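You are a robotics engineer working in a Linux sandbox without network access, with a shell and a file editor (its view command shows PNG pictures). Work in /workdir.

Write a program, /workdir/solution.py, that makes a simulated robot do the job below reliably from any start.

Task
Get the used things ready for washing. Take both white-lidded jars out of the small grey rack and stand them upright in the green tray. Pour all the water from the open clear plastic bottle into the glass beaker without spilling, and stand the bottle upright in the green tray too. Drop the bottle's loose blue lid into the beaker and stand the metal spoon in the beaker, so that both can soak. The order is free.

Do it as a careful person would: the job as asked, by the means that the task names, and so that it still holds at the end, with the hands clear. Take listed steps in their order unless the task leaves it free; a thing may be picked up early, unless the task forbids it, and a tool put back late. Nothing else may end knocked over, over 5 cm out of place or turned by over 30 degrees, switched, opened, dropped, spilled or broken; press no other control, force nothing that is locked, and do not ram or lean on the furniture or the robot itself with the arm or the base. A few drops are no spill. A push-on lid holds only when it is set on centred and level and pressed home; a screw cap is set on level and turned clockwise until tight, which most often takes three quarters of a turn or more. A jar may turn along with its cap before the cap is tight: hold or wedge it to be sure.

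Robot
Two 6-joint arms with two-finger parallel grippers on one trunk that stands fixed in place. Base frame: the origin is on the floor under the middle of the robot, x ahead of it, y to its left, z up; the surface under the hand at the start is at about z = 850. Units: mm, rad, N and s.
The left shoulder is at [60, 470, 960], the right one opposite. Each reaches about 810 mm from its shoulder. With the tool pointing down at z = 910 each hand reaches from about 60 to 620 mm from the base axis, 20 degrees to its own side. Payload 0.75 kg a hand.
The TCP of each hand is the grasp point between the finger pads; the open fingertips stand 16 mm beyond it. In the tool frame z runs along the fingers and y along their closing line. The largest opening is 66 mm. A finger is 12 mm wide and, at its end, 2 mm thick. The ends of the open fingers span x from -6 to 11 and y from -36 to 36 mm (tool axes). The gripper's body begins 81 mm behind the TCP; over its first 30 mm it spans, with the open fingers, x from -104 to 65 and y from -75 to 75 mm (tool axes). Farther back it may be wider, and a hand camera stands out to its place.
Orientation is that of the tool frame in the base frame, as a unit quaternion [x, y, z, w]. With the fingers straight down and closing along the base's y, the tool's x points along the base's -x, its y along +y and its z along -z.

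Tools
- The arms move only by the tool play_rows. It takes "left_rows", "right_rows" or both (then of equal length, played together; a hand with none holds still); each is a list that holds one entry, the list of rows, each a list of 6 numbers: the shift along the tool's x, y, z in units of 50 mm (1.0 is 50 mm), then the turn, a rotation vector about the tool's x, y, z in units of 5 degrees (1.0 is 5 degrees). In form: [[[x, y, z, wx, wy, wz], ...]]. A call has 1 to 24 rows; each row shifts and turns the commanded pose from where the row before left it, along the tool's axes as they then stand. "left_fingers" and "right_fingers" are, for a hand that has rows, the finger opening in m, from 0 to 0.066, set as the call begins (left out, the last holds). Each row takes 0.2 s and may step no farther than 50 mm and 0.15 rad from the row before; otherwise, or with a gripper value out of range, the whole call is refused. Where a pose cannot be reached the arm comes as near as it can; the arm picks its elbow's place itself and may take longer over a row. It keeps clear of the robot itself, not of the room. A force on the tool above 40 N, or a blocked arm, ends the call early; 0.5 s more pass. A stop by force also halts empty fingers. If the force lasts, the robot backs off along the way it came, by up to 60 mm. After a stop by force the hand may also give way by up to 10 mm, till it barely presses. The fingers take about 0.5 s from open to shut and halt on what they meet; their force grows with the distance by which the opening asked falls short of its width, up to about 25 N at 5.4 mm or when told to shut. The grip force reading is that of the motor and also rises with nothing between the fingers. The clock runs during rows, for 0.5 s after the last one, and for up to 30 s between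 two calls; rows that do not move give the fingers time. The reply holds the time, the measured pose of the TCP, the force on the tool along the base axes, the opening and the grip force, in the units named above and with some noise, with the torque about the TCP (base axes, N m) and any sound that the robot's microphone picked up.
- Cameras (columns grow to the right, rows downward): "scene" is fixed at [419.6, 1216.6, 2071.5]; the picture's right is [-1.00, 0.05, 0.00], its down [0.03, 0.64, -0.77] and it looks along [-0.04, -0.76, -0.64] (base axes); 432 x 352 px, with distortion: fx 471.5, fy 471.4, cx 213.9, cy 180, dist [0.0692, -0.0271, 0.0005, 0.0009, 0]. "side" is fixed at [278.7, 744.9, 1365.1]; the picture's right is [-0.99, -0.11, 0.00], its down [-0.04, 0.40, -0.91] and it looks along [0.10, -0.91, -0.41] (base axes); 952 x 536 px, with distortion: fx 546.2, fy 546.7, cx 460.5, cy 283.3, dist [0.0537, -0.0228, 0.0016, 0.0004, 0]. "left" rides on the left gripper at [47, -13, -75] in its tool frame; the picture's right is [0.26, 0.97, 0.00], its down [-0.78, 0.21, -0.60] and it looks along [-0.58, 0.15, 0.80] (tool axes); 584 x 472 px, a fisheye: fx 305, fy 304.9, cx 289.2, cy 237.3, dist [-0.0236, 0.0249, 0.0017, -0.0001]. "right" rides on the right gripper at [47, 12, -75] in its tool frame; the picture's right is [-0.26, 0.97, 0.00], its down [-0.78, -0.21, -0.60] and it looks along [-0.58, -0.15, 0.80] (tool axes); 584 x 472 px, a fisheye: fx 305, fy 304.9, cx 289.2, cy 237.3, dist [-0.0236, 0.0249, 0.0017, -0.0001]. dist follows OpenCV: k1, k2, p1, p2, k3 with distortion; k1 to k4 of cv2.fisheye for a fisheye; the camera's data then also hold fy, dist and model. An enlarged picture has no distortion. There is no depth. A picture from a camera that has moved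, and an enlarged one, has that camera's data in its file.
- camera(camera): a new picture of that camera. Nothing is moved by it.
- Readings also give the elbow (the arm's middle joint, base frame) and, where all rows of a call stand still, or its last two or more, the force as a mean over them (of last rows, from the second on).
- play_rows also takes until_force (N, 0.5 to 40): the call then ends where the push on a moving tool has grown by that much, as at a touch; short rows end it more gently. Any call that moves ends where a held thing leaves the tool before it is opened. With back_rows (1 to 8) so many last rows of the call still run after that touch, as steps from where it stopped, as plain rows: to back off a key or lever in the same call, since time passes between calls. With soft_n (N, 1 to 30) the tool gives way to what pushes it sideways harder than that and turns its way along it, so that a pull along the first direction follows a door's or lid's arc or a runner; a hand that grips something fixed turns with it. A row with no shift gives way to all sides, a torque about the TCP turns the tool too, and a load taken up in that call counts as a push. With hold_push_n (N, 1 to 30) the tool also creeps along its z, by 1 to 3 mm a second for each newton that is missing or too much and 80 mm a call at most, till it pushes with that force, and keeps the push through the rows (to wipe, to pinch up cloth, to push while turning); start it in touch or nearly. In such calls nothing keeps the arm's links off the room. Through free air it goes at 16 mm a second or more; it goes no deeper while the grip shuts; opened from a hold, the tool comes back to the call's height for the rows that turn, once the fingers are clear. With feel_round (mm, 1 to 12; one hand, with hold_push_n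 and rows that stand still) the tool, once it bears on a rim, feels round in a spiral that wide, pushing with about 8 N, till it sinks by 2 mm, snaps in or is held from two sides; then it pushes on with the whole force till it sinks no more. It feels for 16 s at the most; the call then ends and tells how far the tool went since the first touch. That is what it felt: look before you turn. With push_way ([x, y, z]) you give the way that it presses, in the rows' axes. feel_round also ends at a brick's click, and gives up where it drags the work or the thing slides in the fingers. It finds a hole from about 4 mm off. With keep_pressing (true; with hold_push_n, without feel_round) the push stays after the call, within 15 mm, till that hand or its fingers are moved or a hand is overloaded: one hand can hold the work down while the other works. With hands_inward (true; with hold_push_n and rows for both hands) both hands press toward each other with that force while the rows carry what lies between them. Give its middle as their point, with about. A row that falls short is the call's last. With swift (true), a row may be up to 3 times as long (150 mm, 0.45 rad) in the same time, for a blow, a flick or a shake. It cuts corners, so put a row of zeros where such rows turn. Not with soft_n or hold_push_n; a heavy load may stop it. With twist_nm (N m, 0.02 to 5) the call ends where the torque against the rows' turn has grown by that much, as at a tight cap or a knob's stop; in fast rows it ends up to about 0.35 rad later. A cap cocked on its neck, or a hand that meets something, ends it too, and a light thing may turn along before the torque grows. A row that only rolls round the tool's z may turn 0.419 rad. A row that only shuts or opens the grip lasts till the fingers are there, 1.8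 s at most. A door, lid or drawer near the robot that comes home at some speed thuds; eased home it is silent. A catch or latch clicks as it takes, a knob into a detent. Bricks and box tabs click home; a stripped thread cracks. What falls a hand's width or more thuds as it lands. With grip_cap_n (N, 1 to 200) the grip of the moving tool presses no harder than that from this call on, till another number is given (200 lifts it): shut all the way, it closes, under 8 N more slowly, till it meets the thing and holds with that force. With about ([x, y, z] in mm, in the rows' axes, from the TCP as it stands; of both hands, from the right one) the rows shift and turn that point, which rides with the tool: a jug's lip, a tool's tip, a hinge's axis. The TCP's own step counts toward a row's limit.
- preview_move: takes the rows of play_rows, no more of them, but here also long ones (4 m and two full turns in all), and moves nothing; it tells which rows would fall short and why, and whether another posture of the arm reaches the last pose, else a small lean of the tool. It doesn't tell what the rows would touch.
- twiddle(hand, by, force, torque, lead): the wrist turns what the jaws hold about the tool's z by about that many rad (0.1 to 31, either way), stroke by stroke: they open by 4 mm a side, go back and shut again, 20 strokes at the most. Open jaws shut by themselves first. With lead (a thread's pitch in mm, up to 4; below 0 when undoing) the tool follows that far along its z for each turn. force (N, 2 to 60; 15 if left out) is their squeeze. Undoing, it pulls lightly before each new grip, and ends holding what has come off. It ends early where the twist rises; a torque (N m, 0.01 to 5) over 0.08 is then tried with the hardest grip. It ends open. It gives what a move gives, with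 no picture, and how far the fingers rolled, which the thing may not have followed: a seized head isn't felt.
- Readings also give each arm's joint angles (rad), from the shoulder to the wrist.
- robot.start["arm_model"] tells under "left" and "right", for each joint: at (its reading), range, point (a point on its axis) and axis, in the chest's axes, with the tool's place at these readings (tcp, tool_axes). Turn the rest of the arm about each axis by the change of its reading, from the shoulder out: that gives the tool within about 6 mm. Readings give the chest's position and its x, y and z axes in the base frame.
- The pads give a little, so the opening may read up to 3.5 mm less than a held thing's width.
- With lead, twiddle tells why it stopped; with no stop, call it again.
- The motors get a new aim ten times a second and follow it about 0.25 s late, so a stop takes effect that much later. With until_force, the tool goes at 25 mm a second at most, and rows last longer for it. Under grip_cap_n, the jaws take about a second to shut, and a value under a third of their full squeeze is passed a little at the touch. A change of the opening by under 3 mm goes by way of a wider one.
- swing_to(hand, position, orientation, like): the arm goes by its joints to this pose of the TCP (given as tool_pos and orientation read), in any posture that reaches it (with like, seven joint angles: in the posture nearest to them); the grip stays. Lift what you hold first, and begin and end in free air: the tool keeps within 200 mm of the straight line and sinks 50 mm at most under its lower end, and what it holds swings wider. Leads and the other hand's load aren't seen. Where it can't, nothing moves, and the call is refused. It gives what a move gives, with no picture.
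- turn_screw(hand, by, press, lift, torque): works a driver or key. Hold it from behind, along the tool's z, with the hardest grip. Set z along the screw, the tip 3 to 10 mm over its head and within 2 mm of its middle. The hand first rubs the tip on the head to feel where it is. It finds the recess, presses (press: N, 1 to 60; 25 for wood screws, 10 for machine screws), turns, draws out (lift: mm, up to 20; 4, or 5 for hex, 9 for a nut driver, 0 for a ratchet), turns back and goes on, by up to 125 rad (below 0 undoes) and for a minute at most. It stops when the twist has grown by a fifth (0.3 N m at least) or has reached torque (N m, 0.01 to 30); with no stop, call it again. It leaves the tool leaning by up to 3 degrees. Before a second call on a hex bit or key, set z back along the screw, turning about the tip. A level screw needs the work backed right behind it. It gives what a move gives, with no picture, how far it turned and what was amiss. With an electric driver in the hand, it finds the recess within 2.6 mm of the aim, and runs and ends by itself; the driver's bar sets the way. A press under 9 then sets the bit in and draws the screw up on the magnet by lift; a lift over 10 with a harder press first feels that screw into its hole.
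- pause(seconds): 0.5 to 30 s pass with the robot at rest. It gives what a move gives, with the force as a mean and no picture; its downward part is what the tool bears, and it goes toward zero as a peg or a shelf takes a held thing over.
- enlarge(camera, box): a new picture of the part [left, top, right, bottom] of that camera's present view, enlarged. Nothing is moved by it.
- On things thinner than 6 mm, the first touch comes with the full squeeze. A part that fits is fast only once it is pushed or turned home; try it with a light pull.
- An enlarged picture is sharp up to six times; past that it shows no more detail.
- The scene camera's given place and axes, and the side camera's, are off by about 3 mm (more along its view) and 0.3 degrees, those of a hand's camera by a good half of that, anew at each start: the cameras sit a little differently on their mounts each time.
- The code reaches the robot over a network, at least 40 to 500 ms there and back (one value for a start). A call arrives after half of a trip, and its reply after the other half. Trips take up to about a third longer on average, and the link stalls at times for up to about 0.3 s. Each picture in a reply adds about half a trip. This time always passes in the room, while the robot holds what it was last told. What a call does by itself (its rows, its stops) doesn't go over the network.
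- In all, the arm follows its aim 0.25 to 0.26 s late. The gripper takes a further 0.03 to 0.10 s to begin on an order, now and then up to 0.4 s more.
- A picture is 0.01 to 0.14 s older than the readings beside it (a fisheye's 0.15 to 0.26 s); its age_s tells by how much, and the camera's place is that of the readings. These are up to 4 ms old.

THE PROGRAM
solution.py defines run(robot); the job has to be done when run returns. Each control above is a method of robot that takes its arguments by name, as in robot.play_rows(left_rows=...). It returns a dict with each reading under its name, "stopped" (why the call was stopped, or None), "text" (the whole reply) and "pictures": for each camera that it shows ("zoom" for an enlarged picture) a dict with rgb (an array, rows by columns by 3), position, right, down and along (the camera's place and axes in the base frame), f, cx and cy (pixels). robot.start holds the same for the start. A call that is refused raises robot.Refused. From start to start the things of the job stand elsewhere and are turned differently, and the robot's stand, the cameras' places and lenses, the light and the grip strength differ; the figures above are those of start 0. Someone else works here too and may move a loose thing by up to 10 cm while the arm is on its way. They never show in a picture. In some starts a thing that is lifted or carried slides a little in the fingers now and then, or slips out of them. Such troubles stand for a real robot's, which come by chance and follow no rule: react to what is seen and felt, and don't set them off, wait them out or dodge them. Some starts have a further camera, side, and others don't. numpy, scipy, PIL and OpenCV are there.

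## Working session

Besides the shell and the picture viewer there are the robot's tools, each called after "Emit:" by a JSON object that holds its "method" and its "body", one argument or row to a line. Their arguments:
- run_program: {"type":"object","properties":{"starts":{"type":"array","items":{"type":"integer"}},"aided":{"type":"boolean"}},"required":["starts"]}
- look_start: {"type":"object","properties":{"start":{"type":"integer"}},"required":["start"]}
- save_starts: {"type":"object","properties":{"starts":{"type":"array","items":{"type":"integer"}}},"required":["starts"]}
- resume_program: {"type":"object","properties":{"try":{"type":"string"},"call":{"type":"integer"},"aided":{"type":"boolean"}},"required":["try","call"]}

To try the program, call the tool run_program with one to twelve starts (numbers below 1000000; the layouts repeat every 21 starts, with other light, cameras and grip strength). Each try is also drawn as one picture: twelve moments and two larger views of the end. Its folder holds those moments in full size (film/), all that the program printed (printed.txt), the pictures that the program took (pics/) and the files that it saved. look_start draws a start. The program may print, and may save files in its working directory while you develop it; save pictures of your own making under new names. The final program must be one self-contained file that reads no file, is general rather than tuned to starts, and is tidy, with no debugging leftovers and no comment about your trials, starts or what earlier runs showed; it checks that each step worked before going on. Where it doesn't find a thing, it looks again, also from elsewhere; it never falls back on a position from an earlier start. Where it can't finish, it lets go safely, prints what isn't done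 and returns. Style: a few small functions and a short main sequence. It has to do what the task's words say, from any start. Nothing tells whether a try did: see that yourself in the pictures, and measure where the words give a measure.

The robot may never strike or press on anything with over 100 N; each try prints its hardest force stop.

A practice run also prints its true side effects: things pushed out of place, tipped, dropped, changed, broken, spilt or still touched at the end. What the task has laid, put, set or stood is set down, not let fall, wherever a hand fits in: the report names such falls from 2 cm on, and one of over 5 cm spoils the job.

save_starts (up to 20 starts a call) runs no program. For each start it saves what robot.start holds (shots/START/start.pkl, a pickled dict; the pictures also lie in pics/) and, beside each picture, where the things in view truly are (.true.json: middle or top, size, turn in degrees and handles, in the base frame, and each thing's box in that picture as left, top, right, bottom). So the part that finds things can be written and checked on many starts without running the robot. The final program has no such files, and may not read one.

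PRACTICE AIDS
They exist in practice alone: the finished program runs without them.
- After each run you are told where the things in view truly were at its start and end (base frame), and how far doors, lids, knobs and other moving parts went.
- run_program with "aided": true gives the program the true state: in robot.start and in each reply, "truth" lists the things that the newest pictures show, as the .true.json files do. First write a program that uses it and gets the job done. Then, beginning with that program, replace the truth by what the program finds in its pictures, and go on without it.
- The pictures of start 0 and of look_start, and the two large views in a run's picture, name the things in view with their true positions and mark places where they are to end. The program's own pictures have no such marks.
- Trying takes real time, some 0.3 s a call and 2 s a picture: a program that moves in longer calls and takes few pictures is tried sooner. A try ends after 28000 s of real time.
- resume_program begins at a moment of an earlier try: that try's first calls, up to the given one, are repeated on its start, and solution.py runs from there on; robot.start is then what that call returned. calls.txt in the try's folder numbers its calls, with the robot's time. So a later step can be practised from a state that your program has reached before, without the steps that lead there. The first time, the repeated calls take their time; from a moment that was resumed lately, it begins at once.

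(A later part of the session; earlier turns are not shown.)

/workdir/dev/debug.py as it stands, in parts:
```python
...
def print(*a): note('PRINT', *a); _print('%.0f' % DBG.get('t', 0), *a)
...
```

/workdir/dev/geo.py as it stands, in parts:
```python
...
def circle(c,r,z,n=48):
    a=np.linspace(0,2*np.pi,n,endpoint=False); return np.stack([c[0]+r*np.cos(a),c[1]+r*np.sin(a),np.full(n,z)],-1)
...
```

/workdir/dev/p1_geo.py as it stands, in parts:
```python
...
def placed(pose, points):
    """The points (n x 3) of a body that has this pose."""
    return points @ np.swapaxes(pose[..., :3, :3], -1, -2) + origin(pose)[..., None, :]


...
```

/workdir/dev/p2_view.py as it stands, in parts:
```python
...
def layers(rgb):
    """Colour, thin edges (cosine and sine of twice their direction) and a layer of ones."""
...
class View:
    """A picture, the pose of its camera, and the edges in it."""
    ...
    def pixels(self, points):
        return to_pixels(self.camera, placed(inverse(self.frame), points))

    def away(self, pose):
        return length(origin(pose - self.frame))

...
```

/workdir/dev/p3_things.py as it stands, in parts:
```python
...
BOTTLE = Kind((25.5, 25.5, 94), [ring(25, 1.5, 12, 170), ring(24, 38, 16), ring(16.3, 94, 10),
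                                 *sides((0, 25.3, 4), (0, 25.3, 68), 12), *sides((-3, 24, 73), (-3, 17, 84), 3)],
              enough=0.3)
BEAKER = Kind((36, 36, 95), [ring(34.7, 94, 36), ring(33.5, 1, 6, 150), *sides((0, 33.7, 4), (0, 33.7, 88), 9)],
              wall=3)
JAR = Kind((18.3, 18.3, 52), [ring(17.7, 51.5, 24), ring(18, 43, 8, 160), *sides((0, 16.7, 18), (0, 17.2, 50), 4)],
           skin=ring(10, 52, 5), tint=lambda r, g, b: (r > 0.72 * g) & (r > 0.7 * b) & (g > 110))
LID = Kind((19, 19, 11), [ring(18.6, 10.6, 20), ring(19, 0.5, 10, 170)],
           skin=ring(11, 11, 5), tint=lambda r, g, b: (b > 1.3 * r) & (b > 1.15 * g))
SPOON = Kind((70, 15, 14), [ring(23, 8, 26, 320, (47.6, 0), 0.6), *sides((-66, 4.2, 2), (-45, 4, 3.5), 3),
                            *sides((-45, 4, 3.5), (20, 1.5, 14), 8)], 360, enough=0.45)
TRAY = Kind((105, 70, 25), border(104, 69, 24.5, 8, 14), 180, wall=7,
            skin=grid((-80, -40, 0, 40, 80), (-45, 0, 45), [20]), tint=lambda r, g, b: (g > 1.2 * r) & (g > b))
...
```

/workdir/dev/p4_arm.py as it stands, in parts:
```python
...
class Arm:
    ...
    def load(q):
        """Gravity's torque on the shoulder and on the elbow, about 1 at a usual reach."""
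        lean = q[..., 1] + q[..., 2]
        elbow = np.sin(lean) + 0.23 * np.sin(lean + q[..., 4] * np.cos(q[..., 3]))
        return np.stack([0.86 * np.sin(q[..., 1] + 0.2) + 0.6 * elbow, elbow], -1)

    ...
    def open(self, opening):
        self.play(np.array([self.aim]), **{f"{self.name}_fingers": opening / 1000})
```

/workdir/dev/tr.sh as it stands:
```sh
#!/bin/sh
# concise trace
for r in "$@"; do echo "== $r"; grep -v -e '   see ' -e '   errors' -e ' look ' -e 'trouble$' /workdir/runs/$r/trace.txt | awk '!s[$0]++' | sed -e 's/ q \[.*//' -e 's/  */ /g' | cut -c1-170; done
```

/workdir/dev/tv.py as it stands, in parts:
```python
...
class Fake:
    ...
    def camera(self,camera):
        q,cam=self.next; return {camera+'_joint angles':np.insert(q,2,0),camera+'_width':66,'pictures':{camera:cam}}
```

View /workdir/dev/out.png

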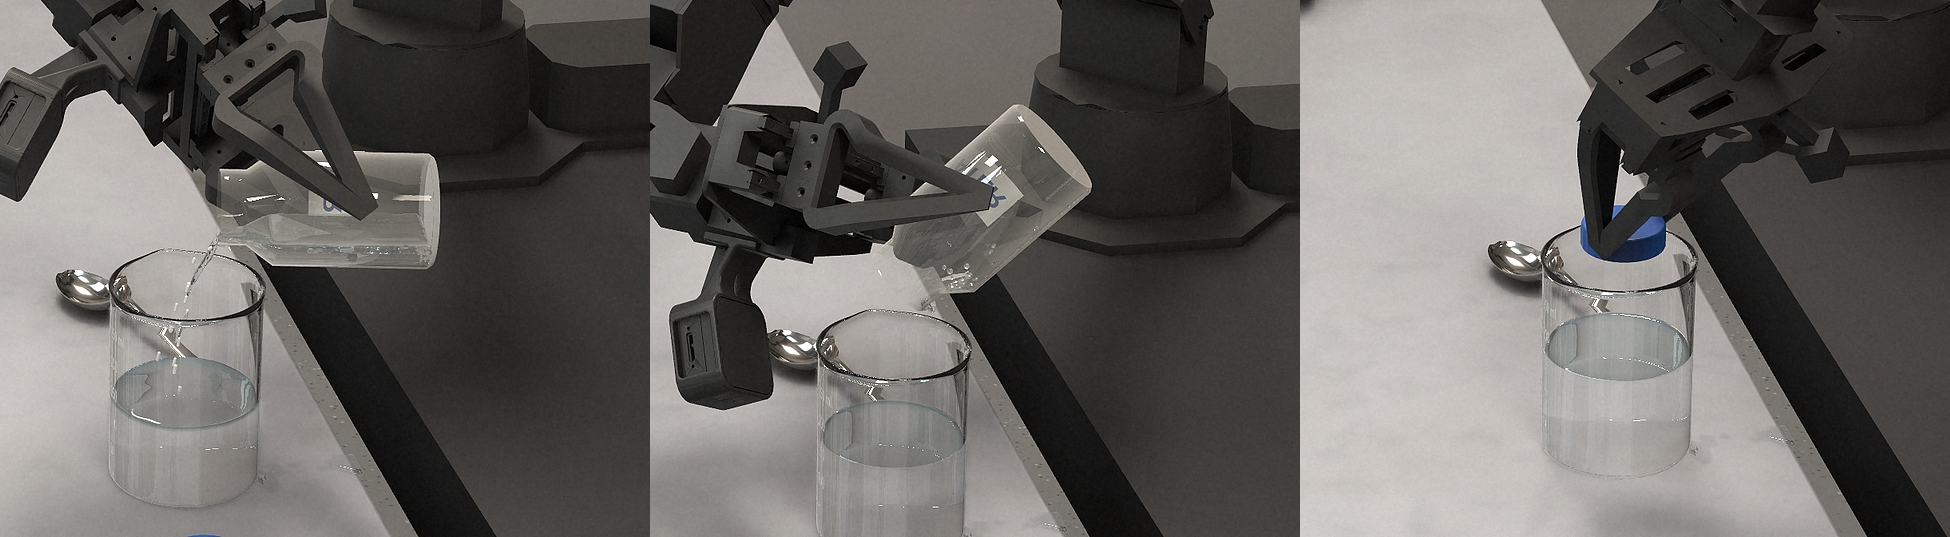

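```bash
cd /workdir/runs; sed -n '/^106/,/^156/p' 009_start4/trace.txt | cut -c1-150; sed -n '/^18[0-9]/,/^197/p' 009_start4/trace.txt | cut -c1-150;  ../dev/tr.sh 009_start1 009_start3 | grep -v -e seek -e truth
```

```text
106.9   see tray 0.72 d394 lat 4.2 dep 3.2 
106.9   errors [ 1.4 -0.   0.1 -5.  -0.2 -2.5 -0.  -0.1  0.3  0.3] [-6.3  4.2  0.1  0.   0.5 -1. ]
106.9 tray 1.3150988625778068 [-58.5   0.    4. ]
117.2 stand bottle call 48 at [578.7 -26.4 892. ] miss [ 0.8 -0.3  6.1] rot 0.9 w 49.0 q [ 0.5  0.9  0.9  0.9  0.7 -1.1]
117.2      truth rinse water bottle [583.0, -26.0, 901.0] tilt 0 in hand [-3.3 -3.1 -0.4]
121.7 look right call 54 [558.  -93.6 945.7] held None
122.8   see tray 0.71 d237 lat 2.5 dep -5.3 
122.8   see rack 0.44 d340 lat 4.1 dep -6.0 
122.8   see first jar 0.38 d373 lat 1.1 dep -14.0 
122.8   see second jar 0.41 d308 lat 0.9 dep -7.3 
122.8   see bottle 0.31 d188 lat 6.7 dep -2.7 
122.8   errors [ 1.4 -0.6  0.2 -5.2 -0.2 -2.5  0.1 -0.1 -0.2  0.6] [-5.9  6.2  1.4  0.2 -0.5 -0.2]
122.8 plan bottle right cost 2.1 pitch 40 h 42 flip 1
122.8 plan bottle right cost 2.1 pitch 40 h 42 flip 1
127.7 look right call 57 [ 552.7 -107.   953.6] held None
128.8   see tray 0.71 d257 lat 0.5 dep -6.6 
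128.8   see rack 0.39 d357 lat 2.4 dep -2.7 
128.8   see first jar 0.37 d395 lat 1.6 dep -4.2 
128.8   see second jar 0.45 d321 lat 1.4 dep -6.9 
128.8   see bottle 0.34 d202 lat 5.8 dep 9.4 
128.8   errors [ 1.4 -0.8  0.2 -5.2 -0.2 -2.5  0.1 -0.1 -0.3  0.8] [-5.8  6.6  2.   0.2 -0.4 -0.3]
136.6 grasp bottle call 61 at [576.  -33.6 896. ] miss [-1.   0.6  1.4] rot 0.4 w 49.8 q [ 0.5  0.9  1.   0.9  0.7 -1.2]
136.6      truth rinse water bottle [581.0, -26.0, 901.0] tilt 0 in hand [-8.2 -3.5  4.2]
142.8 look right call 66 [ 544.3 -252.4  982.3] held bottle
143.9   see tray 0.89 d389 lat 1.9 dep 2.3 
143.9   errors [ 1.4 -0.8  0.2 -5.2 -0.2 -2.5  0.1 -0.  -0.3  0.7] [-6.   6.2  2.2  0.2 -0.2 -0.2]
143.9 tray 0.794584276323585 [-58.5   0.    4. ]
150.6 stand bottle call 68 at [576.7 -24.  892. ] miss [-1.2  1.2  4.7] rot 0.4 w 49.8 q [ 0.5  0.9  1.   0.9  0.7 -1.1]
150.6      truth rinse water bottle [582.0, -15.0, 901.0] tilt 0 in hand [-9.4 -3.8  4.4]
155.1 look right call 74 [556.6 -93.3 944.6] held None
156.4   see tray 0.78 d243 lat 2.1 dep -0.1 
180.3   see tray 0.77 d429 lat 1.9 dep 2.2 
180.3   see rack 0.54 d285 lat 0.9 dep -5.2 
180.3   see lid 0.82 d293 lat 0.5 dep 3.4 
180.3   see first jar 0.68 d269 lat 1.3 dep -7.3 
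180.3   see second jar 0.63 d284 lat 1.1 dep -2.2 
180.3   see bottle 0.43 d419 lat 3.7 dep -15.1 
180.3   see tray 0.74 d427 lat 2.2 dep 1.9 
180.3   see rack 0.56 d286 lat 0.9 dep -1.4 
180.3   see lid 0.82 d293 lat 0.3 dep 3.7 
180.3   see first jar 0.71 d269 lat 0.6 dep -3.8 
180.3   see second jar 0.62 d283 lat 0.9 dep -0.7 
180.3   see bottle 0.43 d457 lat 3.0 dep 25.0 
180.3   errors [-0.4  0.   0.3 -1.1  0.4  1.1  0.   0.1  0.1 -0. ] [-0.9  1.8 -0.   0.1  0.  -0. ]
184.7 look left call 84 [274.8  81.9 986. ] held None
185.8   see tray 0.62 d436 lat 3.3 dep -1.9 
185.8   see rack 0.45 d288 lat 0.8 dep -1.9 
185.8   see beaker 0.52 d252 lat 0.8 dep 1.4 
185.8   see lid 0.83 d224 lat 0.6 dep 3.0 
185.8   see first jar 0.29 d282 lat 1.5 dep -1.3 
185.8   see second jar 0.62 d264 lat 0.7 dep -2.9 
185.8   see bottle 0.34 d422 lat 3.4 dep -10.8 
185.8   see tray 0.62 d438 lat 1.2 dep 1.3 
185.8   see rack 0.46 d290 lat 0.4 dep -0.0 
185.8   see beaker 0.57 d251 lat 0.9 dep 0.1 
185.8   see lid 0.84 d225 lat 0.1 dep 2.9 
185.8   see first jar 0.28 d284 lat 1.7 dep 0.6 
185.8   see second jar 0.61 d266 lat 0.9 dep -1.0 
185.8   see bottle 0.34 d422 lat 1.4 dep -9.2 
185.8   seek first jar 0.29 d260 lat 46.9 dep -23.6 [379.  131.8 852. ]
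185.8   errors [-0.5  0.1  0.5 -1.4  0.8  1.   0.   0.1 -0.3 -0.1] [-0.9 -1.9  0.8 -0.3 -0.1  0.2]
185.8 plan first jar left cost 4.1 pitch 40 h 46 flip 1
190.3 look left call 87 [329.3 193.9 952.3] held None
191.4   see tray 0.62 d402 lat 3.2 dep -3.3 
191.4   see rack 0.54 d217 lat 2.4 dep -1.1 
191.4   see first jar 0.65 d193 lat 3.3 dep 0.4 
191.4   see second jar 0.59 d214 lat 3.6 dep -2.1 
191.4   errors [ 0.2 -0.1  0.5 -1.7  1.   1.9  0.1  0.3 -0.1 -0. ] [ 2.7 -2.   3.1 -0.3 -0.1  0.2]
197.3 grasp first jar call 90 at [396.4 179.8 900. ] miss [-2.1  0.  -2.5] rot 0.6 w 33.1 q [ 0.9  0.2  2.2 -1.5  0.5  2. ]
== 009_start1
 15.8 plan bottle right cost 3.6 pitch 40 h 42 flip 1
 49.7 plan bottle right cost 3.2 pitch 40 h 42 flip 1
 63.9 grasp bottle call 29 at [ 543.6 -226.9 892. ] miss [2.1 0.9 0.4] rot 0.5 w 49.3
 77.7 pour bottle call 36 at [458. -37.2 979.1] miss [-0.9 1.1 -1.6] rot 0.7 w 49.3
 84.0 pour bottle call 39 at [457.2 -36.3 985.3] miss [ 0.6 0.3 -2.1] rot 0.7 w 49.0
 94.1 pour bottle call 43 at [ 439.3 -16.5 1013.3] miss [-0.2 0. 0.2] rot 0.3 w 49.0
110.1 tray 0.9202255119559178 [29.2 0. 4. ]
121.1 stand bottle call 52 at [573.2 -99.7 892. ] miss [0.4 1.2 4.8] rot 0.7 w 48.6
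127.3 plan first jar left cost 3.6 pitch 40 h 46 flip 1
153.2 plan first jar left cost 3.2 pitch 40 h 46 flip 1
166.9 grasp first jar call 75 at [456.5 150. 900. ] miss [0.8 0.3 1.7] rot 0.2 w 33.3
178.9 tray 1.1854554412153946 [-65.7 0. 4. ]
184.4 TRUE moved call 83 sample jar [549. -5. 914.] -> [548. -8. 879.] tilt 4
184.4 stand first jar call 83 at [556.5 -6.3 896. ] miss [-1.6 -2.2 6.6] rot 0.6 w 33.3
190.1 plan second jar left cost 12.5 pitch 80 h 46 flip 1
199.7 grasp second jar call 94 at [456.8 229.6 900. ] miss [-1.8 0.2 -2.5] rot 0.4 w 33.0
206.6 tray inf [-32.8 30.7 4. ]
214.1 TRUE moved call 101 slurry jar [320. -36. 915.] -> [324. -36. 876.] tilt 0
214.1 stand second jar call 101 at [330. -35. 892.] miss [ 1.7 -0.3 4. ] rot 0.2 w 33.0
219.4 plan second jar left cost 21.2 pitch 40 h 46 flip 1
230.6 grasp second jar call 112 at [331. -35.9 896. ] miss [ 0.2 -1.4 1.6] rot 0.6 w 33.3
243.6 tray 20.31661332785472 [-32.8 30.7 4. ]
252.9 stand second jar call 121 at [592.4 -32.9 896. ] miss [-0.3 -0.6 5.3] rot 0.6 w 33.3
258.7 plan lid left cost 9.1 pitch 60 h 17 flip 1
268.8 grasp lid call 132 at [369. 93.1 866.3] miss [ 1.6 -1.3 1.8] rot 0.4 w 37.1
281.1 drop lid call 139 at [411. 17.7 966.3] miss [-1. -1.8 0.6] rot 0.3 w 37.1
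282.3 TRUE moved call 141 water bottle lid [406. 10. 954.] -> [405. 4. 872.] tilt 19
286.7 plan spoon right cost 6.8 pitch 58 h 17 flip 1
311.5 grasp spoon call 154 at [ 414.3 -272.8 863.3] miss [-0.1 -0.6 1.6] rot 0.5 w 7.0
326.1 dip spoon call 161 at [ 405.7 6.8 1088.5] miss [-0.7 0.9 -6.2] rot 0.6 w 7.0
329.4 TRUE moved call 163 water bottle lid [407. 3. 894.] -> [408. 0. 859.] tilt 0
329.4 dip spoon call 163 at [405.7 6.8 973.5] miss [-1.1 2. 4.5] rot 0.7 w 7.0
== 009_start3
 16.1 plan bottle right cost 8.2 pitch 20 h 52 flip -1
 51.8 plan bottle right cost 8.6 pitch 20 h 52 flip -1
 64.1 grasp bottle call 28 at [575.6 -99.1 902. ] miss [ 1.1 -0. -1.2] rot 0.2 w 48.5
 81.6 pour bottle call 35 at [339.1 -40.3 984.1] miss [-2. 0.4 -2.1] rot 0.5 w 48.5
 90.0 pour bottle call 38 at [341.2 -41.7 985.3] miss [-0.5 0.5 -1.5] rot 0.5 w 48.3
100.4 pour bottle call 42 at [ 360.4 -55.7 1006.2] miss [-1.5 0.1 -2.2] rot 0.6 w 48.3
119.5 tray 4.176200981347435 [ 58.5 -23.5 4. ]
126.0 stand bottle call 51 at [579. 60. 902.] miss [-1.5 1. 2.5] rot 0.3 w 48.3
133.3 PRINT Trouble with: stand the bottle in the tray: the bottle is not seen standing
152.5 plan first jar left cost 3.6 pitch 52 h 46 flip 1
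174.2 plan first jar left cost 3.3 pitch 52 h 46 flip 1
183.8 grasp first jar call 85 at [406. 216.7 900. ] miss [ 0.9 -1.4 0.1] rot 0.2 w 33.0
192.0 tray 2.4170639398187475 [-65.7 30.7 4. ]
199.9 TRUE moved call 92 slurry jar [608. 203. 914.] -> [611. 201. 878.] tilt 0
199.9 stand first jar call 92 at [617.9 189. 896. ] miss [ 1.2 -0.9 4.4] rot 0.4 w 33.0
205.7 plan second jar left cost 1.3 pitch 66 h 46 flip 1
215.2 grasp second jar call 103 at [407.1 137.5 900. ] miss [-0.8 -1.3 0.3] rot 0.2 w 33.0
222.0 tray 0.9202329069874329 [-32.8 -30.7 4. ]
228.9 TRUE moved call 110 sample jar [553. 161. 918.] -> [556. 162. 878.] tilt 1
228.9 stand second jar call 110 at [560.9 148.9 896. ] miss [1.6 1.1 2.8] rot 0.5 w 33.0
234.8 plan lid left cost 9.2 pitch 60 h 17 flip 1
244.7 grasp lid call 121 at [318.9 79.2 866.4] miss [ 1.3 -3.1 1.8] rot 0.6 w 37.2
246.9 TRUE moved call 123 water bottle lid [320. 88. 857.] -> [319. 91. 900.] tilt 1
257.2 drop lid call 128 at [381.2 -66.2 966.4] miss [-1.6 0.3 -1.7] rot 0.2 w 37.2
258.4 TRUE moved call 130 water bottle lid [377. -57. 952.] -> [375. -63. 871.] tilt 16
260.9 TRUE moved call 131 water bottle lid [375. -63. 871.] -> [377. -65. 894.] tilt 2
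263.1 plan spoon right cost 6.7 pitch 78 h 17 flip 1
287.2 grasp spoon call 143 at [ 398. -354.9 863.1] miss [1.5 5.3 4.8] rot 1.0 w 8.2
289.4 TRUE moved call 145 powder spoon [ 341. -345. 857.] -> [ 340. -349. 897.] tilt 2
299.4 dip spoon call 149 at [ 377. -79.2 1095.3] miss [ 1.6 -0.1 -3.7] rot 0.4 w 8.2
303.2 dip spoon call 151 at [377. -79.2 980.3] miss [ 0.3 1.6 12.2] rot 1.7 w 8.2
```

```bash
cd /workdir/dev; cat > calls.py <<'E'
# calls.py RUN arm from to
import sys,pickle,numpy as np
np.set_printoptions(suppress=True,linewidth=200,precision=3)
L=pickle.load(open(f'/workdir/runs/{sys.argv[1]}/log.pkl','rb')); a=sys.argv[2]
for n in range(int(sys.argv[3]),int(sys.argv[4])+1):
    name,k,r=L['calls'][n-1]
    if 't' not in r: continue
    rows=k.get(a+'_rows')
    print(n,name,r['t'],len(rows[0]) if rows else '',k.get(a+'_fingers',''),'pos',r[a+'_tool_pos'],'F',r[a+'_contact_force'],'M',r[a+'_moment'],'w',r[a+'_width'],'g',r[a+'_finger_force'],np.delete(r[a+'_joint angles'],2), (r['stopped'] or '')[:300])
E
python3 calls.py 009_start2 right 145 150; python3 calls.py 009_start2 right 167 170; python3 calls.py 009_start4 right 147 151;  python3 calls.py 009_start4 right 159 163; python3 calls.py 009_start1 right 152 157; python3 calls.py 009_start3 right 141 146;python3 calls.py 008_start0 right 140 145; python3 calls.py 008_start0 left 117 122
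```

```text
146 play_rows 321.9 9  pos [336.8, -261.8, 869.8] F [1.8, -5.2, 25.2] M [-0.3, 1.25, 0.53] w 66.0 g 0.1 [ 0.538  0.073  2.19   0.281  0.735 -0.822] 
147 play_rows 322.9 1 0.0 pos [336.1, -259.2, 869.8] F [2.9, -1.0, 3.2] M [-0.09, -0.23, 0.16] w 22.4 g 0.1 [ 0.555  0.068  2.196  0.262  0.716 -0.833] stopped in row 1 (right hand): the force on the tool passed its limit at 42 N (the readings are from after the stop); the commanded pose is now the measured one
149 play_rows 324.2 1 0.066 pos [332.0, -257.7, 870.2] F [1.3, 1.8, -0.4] M [0.01, -0.36, -0.01] w 66.0 g 0.0 [ 0.553  0.068  2.196  0.286  0.733 -0.815] 
150 play_rows 326.7 9  pos [327.9, -275.0, 957.0] F [-0.2, 1.6, -9.5] M [0.22, -0.23, -0.08] w 66.0 g 0.0 [ 0.497 -0.133  2.101  0.257  1.021 -0.756] 
168 play_rows 352.4 10  pos [330.2, -258.4, 870.5] F [-1.6, -9.4, 35.8] M [-0.48, 1.8, 0.76] w 66.0 g 0.4 [ 0.555  0.056  2.213  0.29   0.714 -0.871] 
169 play_rows 353.2 1 0.0 pos [326.7, -255.6, 871.1] F [-2.1, -1.1, 0.6] M [0.06, -0.26, 0.15] w 56.4 g 0.6 [ 0.576  0.049  2.218  0.269  0.709 -0.89 ] stopped in row 1 (right hand): the force on the tool passed its limit at 68 N (the readings are from after the stop); the commanded pose is now the measured one
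148 play_rows 306.2 10  pos [276.6, -146.4, 866.2] F [1.7, 1.1, 20.9] M [-0.69, 0.72, 0.16] w 66.1 g 1.3 [ 0.946  0.278  1.881  0.082  0.984 -0.848] 
149 play_rows 307.1 1 0.0 pos [273.9, -146.2, 866.1] F [-3.4, -1.5, 0.4] M [0.04, -0.16, 0.07] w 46.4 g 0.3 [ 0.951  0.276  1.885  0.084  0.988 -0.853] stopped in row 1 (right hand): the force on the tool passed its limit at 40 N (the readings are from after the stop); the commanded pose is now the measured one
151 play_rows 308.4 1 0.066 pos [274.5, -146.1, 866.5] F [-3.3, -3.9, -1.3] M [0.11, -0.28, 0.06] w 66.1 g 0.1 [ 0.949  0.276  1.885  0.086  0.984 -0.852] 
159 play_rows 321.1 9  pos [278.8, -142.8, 866.7] F [3.6, 2.6, 23.0] M [-0.89, 0.8, 0.23] w 66.1 g 0.0 [ 0.942  0.279  1.88   0.093  0.967 -0.86 ] 
160 play_rows 322.2 1 0.0 pos [275.5, -142.8, 866.6] F [0.8, 0.1, -0.1] M [0.1, -0.22, 0.07] w 13.3 g 0.0 [ 0.949  0.274  1.887  0.093  0.965 -0.853] stopped in row 1 (right hand): the force on the tool passed its limit at 40 N (the readings are from after the stop); the commanded pose is now the measured one
162 play_rows 324.6 7  pos [272.5, -145.3, 905.2] F [-1.8, -1.2, -9.8] M [0.26, -0.2, -0.05] w 13.3 g 0.0 [ 0.948  0.215  1.827  0.098  1.11  -0.85 ] 
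163 play_rows 328.4 15  pos [288.8, -196.7, 1063.2] F [8.9, 9.7, 6.1] M [-0.29, 0.15, 0.1] w 13.3 g 0.1 [ 0.761 -0.321  1.988  0.243  0.99  -0.271] 
153 play_rows 310.3 10  pos [412.9, -274.6, 869.6] F [8.0, -1.8, 12.5] M [-0.3, 0.68, 0.44] w 65.0 g 0.4 [0.241 0.422 1.766 0.6   1.215 0.927] 
154 play_rows 311.5 1 0.0 pos [410.8, -274.1, 869.2] F [-5.6, -4.5, 9.2] M [-0.16, 0.2, 0.13] w 7.0 g 33.5 [0.243 0.421 1.77  0.602 1.218 0.929] 
156 play_rows 313.6 7  pos [410.8, -271.5, 911.7] F [-1.0, -0.7, -9.4] M [0.07, -0.39, -0.26] w 7.0 g 33.3 [0.248 0.353 1.719 0.583 1.319 0.986] 
157 play_rows 319.2 24  pos [369.6, -147.1, 1038.3] F [1.9, 0.3, -7.1] M [-0.23, 0.4, 0.02] w 7.0 g 33.6 [0.77  0.031 1.665 0.094 1.03  0.105] 
142 play_rows 285.9 9  pos [398.8, -340.1, 865.9] F [10.3, 2.1, 17.5] M [0.3, 0.48, 0.03] w 63.6 g 0.0 [0.358 0.314 1.838 0.016 1.178 0.236] 
143 play_rows 287.2 1 0.0 pos [397.3, -335.3, 865.8] F [0.4, 4.1, 12.2] M [-0.08, 0.09, 0.06] w 8.2 g 33.3 [0.367 0.312 1.841 0.026 1.173 0.237] 
145 play_rows 289.4 7  pos [395.3, -339.6, 904.9] F [0.4, -0.3, -9.9] M [0.21, -0.32, -0.1] w 8.2 g 33.1 [0.361 0.251 1.789 0.019 1.306 0.241] 
146 play_rows 293.5 16  pos [332.3, -195.3, 1062.2] F [10.2, 10.8, 5.6] M [-0.33, 0.21, -0.05] w 8.2 g 33.3 [ 0.784 -0.225  1.895  0.014  0.962 -0.005] 
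141 play_rows 286.6 10  pos [278.7, -160.1, 863.6] F [2.6, 16.2, 14.5] M [-0.5, 0.59, -0.31] w 64.4 g 0.3 [ 1.108  0.503  1.614 -0.293  1.45  -0.548] 
142 play_rows 287.8 1 0.0 pos [277.5, -162.5, 862.7] F [-3.6, 1.2, 8.9] M [-0.37, 0.23, -0.1] w 7.2 g 24.8 [ 1.11   0.501  1.623 -0.297  1.45  -0.546] 
144 play_rows 289.9 7  pos [280.3, -166.2, 899.5] F [-0.3, -0.6, -7.2] M [0.3, -0.21, 0.08] w 7.2 g 24.6 [ 1.094  0.44   1.588 -0.288  1.546 -0.588] 
145 play_rows 294.4 19  pos [330.3, -119.1, 1062.9] F [9.0, 11.1, 4.8] M [-0.32, 0.14, 0.07] w 7.2 g 25.2 [ 0.857 -0.047  1.707  0.154  0.97  -0.199] 
118 play_rows 240.7 9  pos [318.0, 137.7, 868.6] F [-4.7, 3.0, 13.4] M [0.17, 0.6, -0.08] w 65.9 g 0.1 [ 0.983  0.241  1.96  -0.236  0.71   0.382] 
119 play_rows 242.1 1 0.0 pos [316.8, 134.5, 868.2] F [-5.5, 3.0, 6.0] M [-0.42, -0.04, -0.06] w 36.7 g 24.7 [ 0.988  0.243  1.96  -0.232  0.7    0.386] 
121 play_rows 244.2 7  pos [319.7, 136.5, 910.6] F [-0.2, -0.5, -9.7] M [-0.31, -0.28, -0.07] w 36.7 g 25.0 [ 0.981  0.173  1.895 -0.204  0.841  0.342] 
122 play_rows 247.1 11  pos [371.0, 171.9, 1086.0] F [0.8, -1.9, -8.1] M [-0.2, -0.36, -0.01] w 36.7 g 25.3 [ 0.803  0.054  1.449 -0.086  1.358 -0.103] 
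```

```bash
cd /workdir/dev; cat tv.py; cat > looks.py <<'E'
# looks.py NAME RUN... : crops of hand pictures round a thing, with edges and the fitted outline
import sys,pickle,cv2,numpy as np
from tv import *
name=sys.argv[1]; ims=[]
for run in sys.argv[2:]:
    L=pickle.load(open(f'/workdir/runs/{run}/log.pkl','rb'))
    last={}
    for e in L['events']:
        if e[0]=='  see' and e[2]==name: last[e[1]]=e
    for n,e in last.items():
        cam=list(L['calls'][n-1][2]['pictures'].values())[0]
        v=View(cam,layers(cam['rgb'])); v.frame=e[5]; P=e[4]
        if v.away(P)>330: continue
        kind={'bottle':BOTTLE,'beaker':BEAKER,'spoon':SPOON,'lid':LID,'tray':TRAY}.get(name,JAR)
        px=v.pixels(placed(P,kind.outline[0])); c=px.mean(0); h=np.ptp(px,axis=0).max()*0.65
        M=np.array([[-110/h,0,110+c[0]*110/h],[0,-110/h,110+c[1]*110/h]])
        a=cv2.warpAffine(cam['rgb'][...,::-1],M,(220,220),flags=cv2.INTER_CUBIC)
        b=cv2.warpAffine((255-255*np.clip(np.hypot(v.edges[...,0],v.edges[...,1]),0,1)).astype(np.uint8),M,(220,220)); b=np.dstack([b]*3)
        for p in px@M[:,:2].T+M[:,2]: cv2.circle(b,(int(p[0]),int(p[1])),1,(0,0,255),-1)
        cv2.putText(a,'%s %d %.2f'%(run[9:],n,e[3]),(3,14),0,0.5,(0,0,255),1)
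        ims.append(np.hstack([a,b]))
while len(ims)%4: ims.append(ims[0]*0)
cv2.imwrite('out.png',np.vstack([np.hstack(ims[i:i+4]) for i in range(0,len(ims),4)]))
E
python3 looks.py bottle 008_start0 009_start1 009_start2 009_start3 009_start4
```

```text
import sys,time,pickle,glob; from truth import *; from sheet import sheet
exec(''.join(open(f).read() for f in sorted(glob.glob('/workdir/dev/p[0-9]_*.py'))))
np.set_printoptions(suppress=True,linewidth=200,precision=1)
KN={'jar tray':TRAY,'rack':RACK,'lab beaker':BEAKER,'water bottle lid':LID,'slurry jar':JAR,'sample jar':JAR,'rinse water bottle':BOTTLE,'powder spoon':SPOON}
def trace(*a): pass
def tposes(s):
    T=truth(s if s<40 else s%21); T['rack']=dict(centre=np.array(T['sample jar']['centre'])+[19,40,0],yaw=90); out={}
    for n,k in KN.items():
        t=T[n]; c=np.array(t.get('centre',t.get('top')),float); a=t['yaw']*DEG; c[2]=BENCH+(4 if k is JAR else 0)
        if k is BEAKER: c[:2]+=2*np.array([np.cos(a),np.sin(a)])
        out[n]=shift(c)@turn(Z,a)
    return out
def paint(im,view,kind,pose,col,k=1):
    for a,b in zip(*[view.pixels(placed(view.facing(kind,pose),p)) for p in kind.outline]):
        d=(b-a)/(length(b-a)+1e-9)*1.5; cv2.line(im,tuple(((a-d+.5)*k*16-8).clip(-99999,99999).astype(int).tolist()),tuple(((a+d+.5)*k*16-8).clip(-99999,99999).astype(int).tolist()),col,1,cv2.LINE_AA,4)
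def edgeim(v):
    e=v.edges@[1,1j]; return cv2.cvtColor(np.dstack([(np.angle(e)%(2*np.pi))*90/np.pi,np.full(e.shape,200),np.abs(e).clip(0,1)*255]).astype(np.uint8),cv2.COLOR_HSV2RGB)
class Fake:
    def __init__(self,s): self.start=start(s if s<40 else s%21); self.next=None
    def camera(self,camera):
        q,cam=self.next; return {camera+'_joint angles':np.insert(q,2,0),camera+'_width':66,'pictures':{camera:cam}}
```

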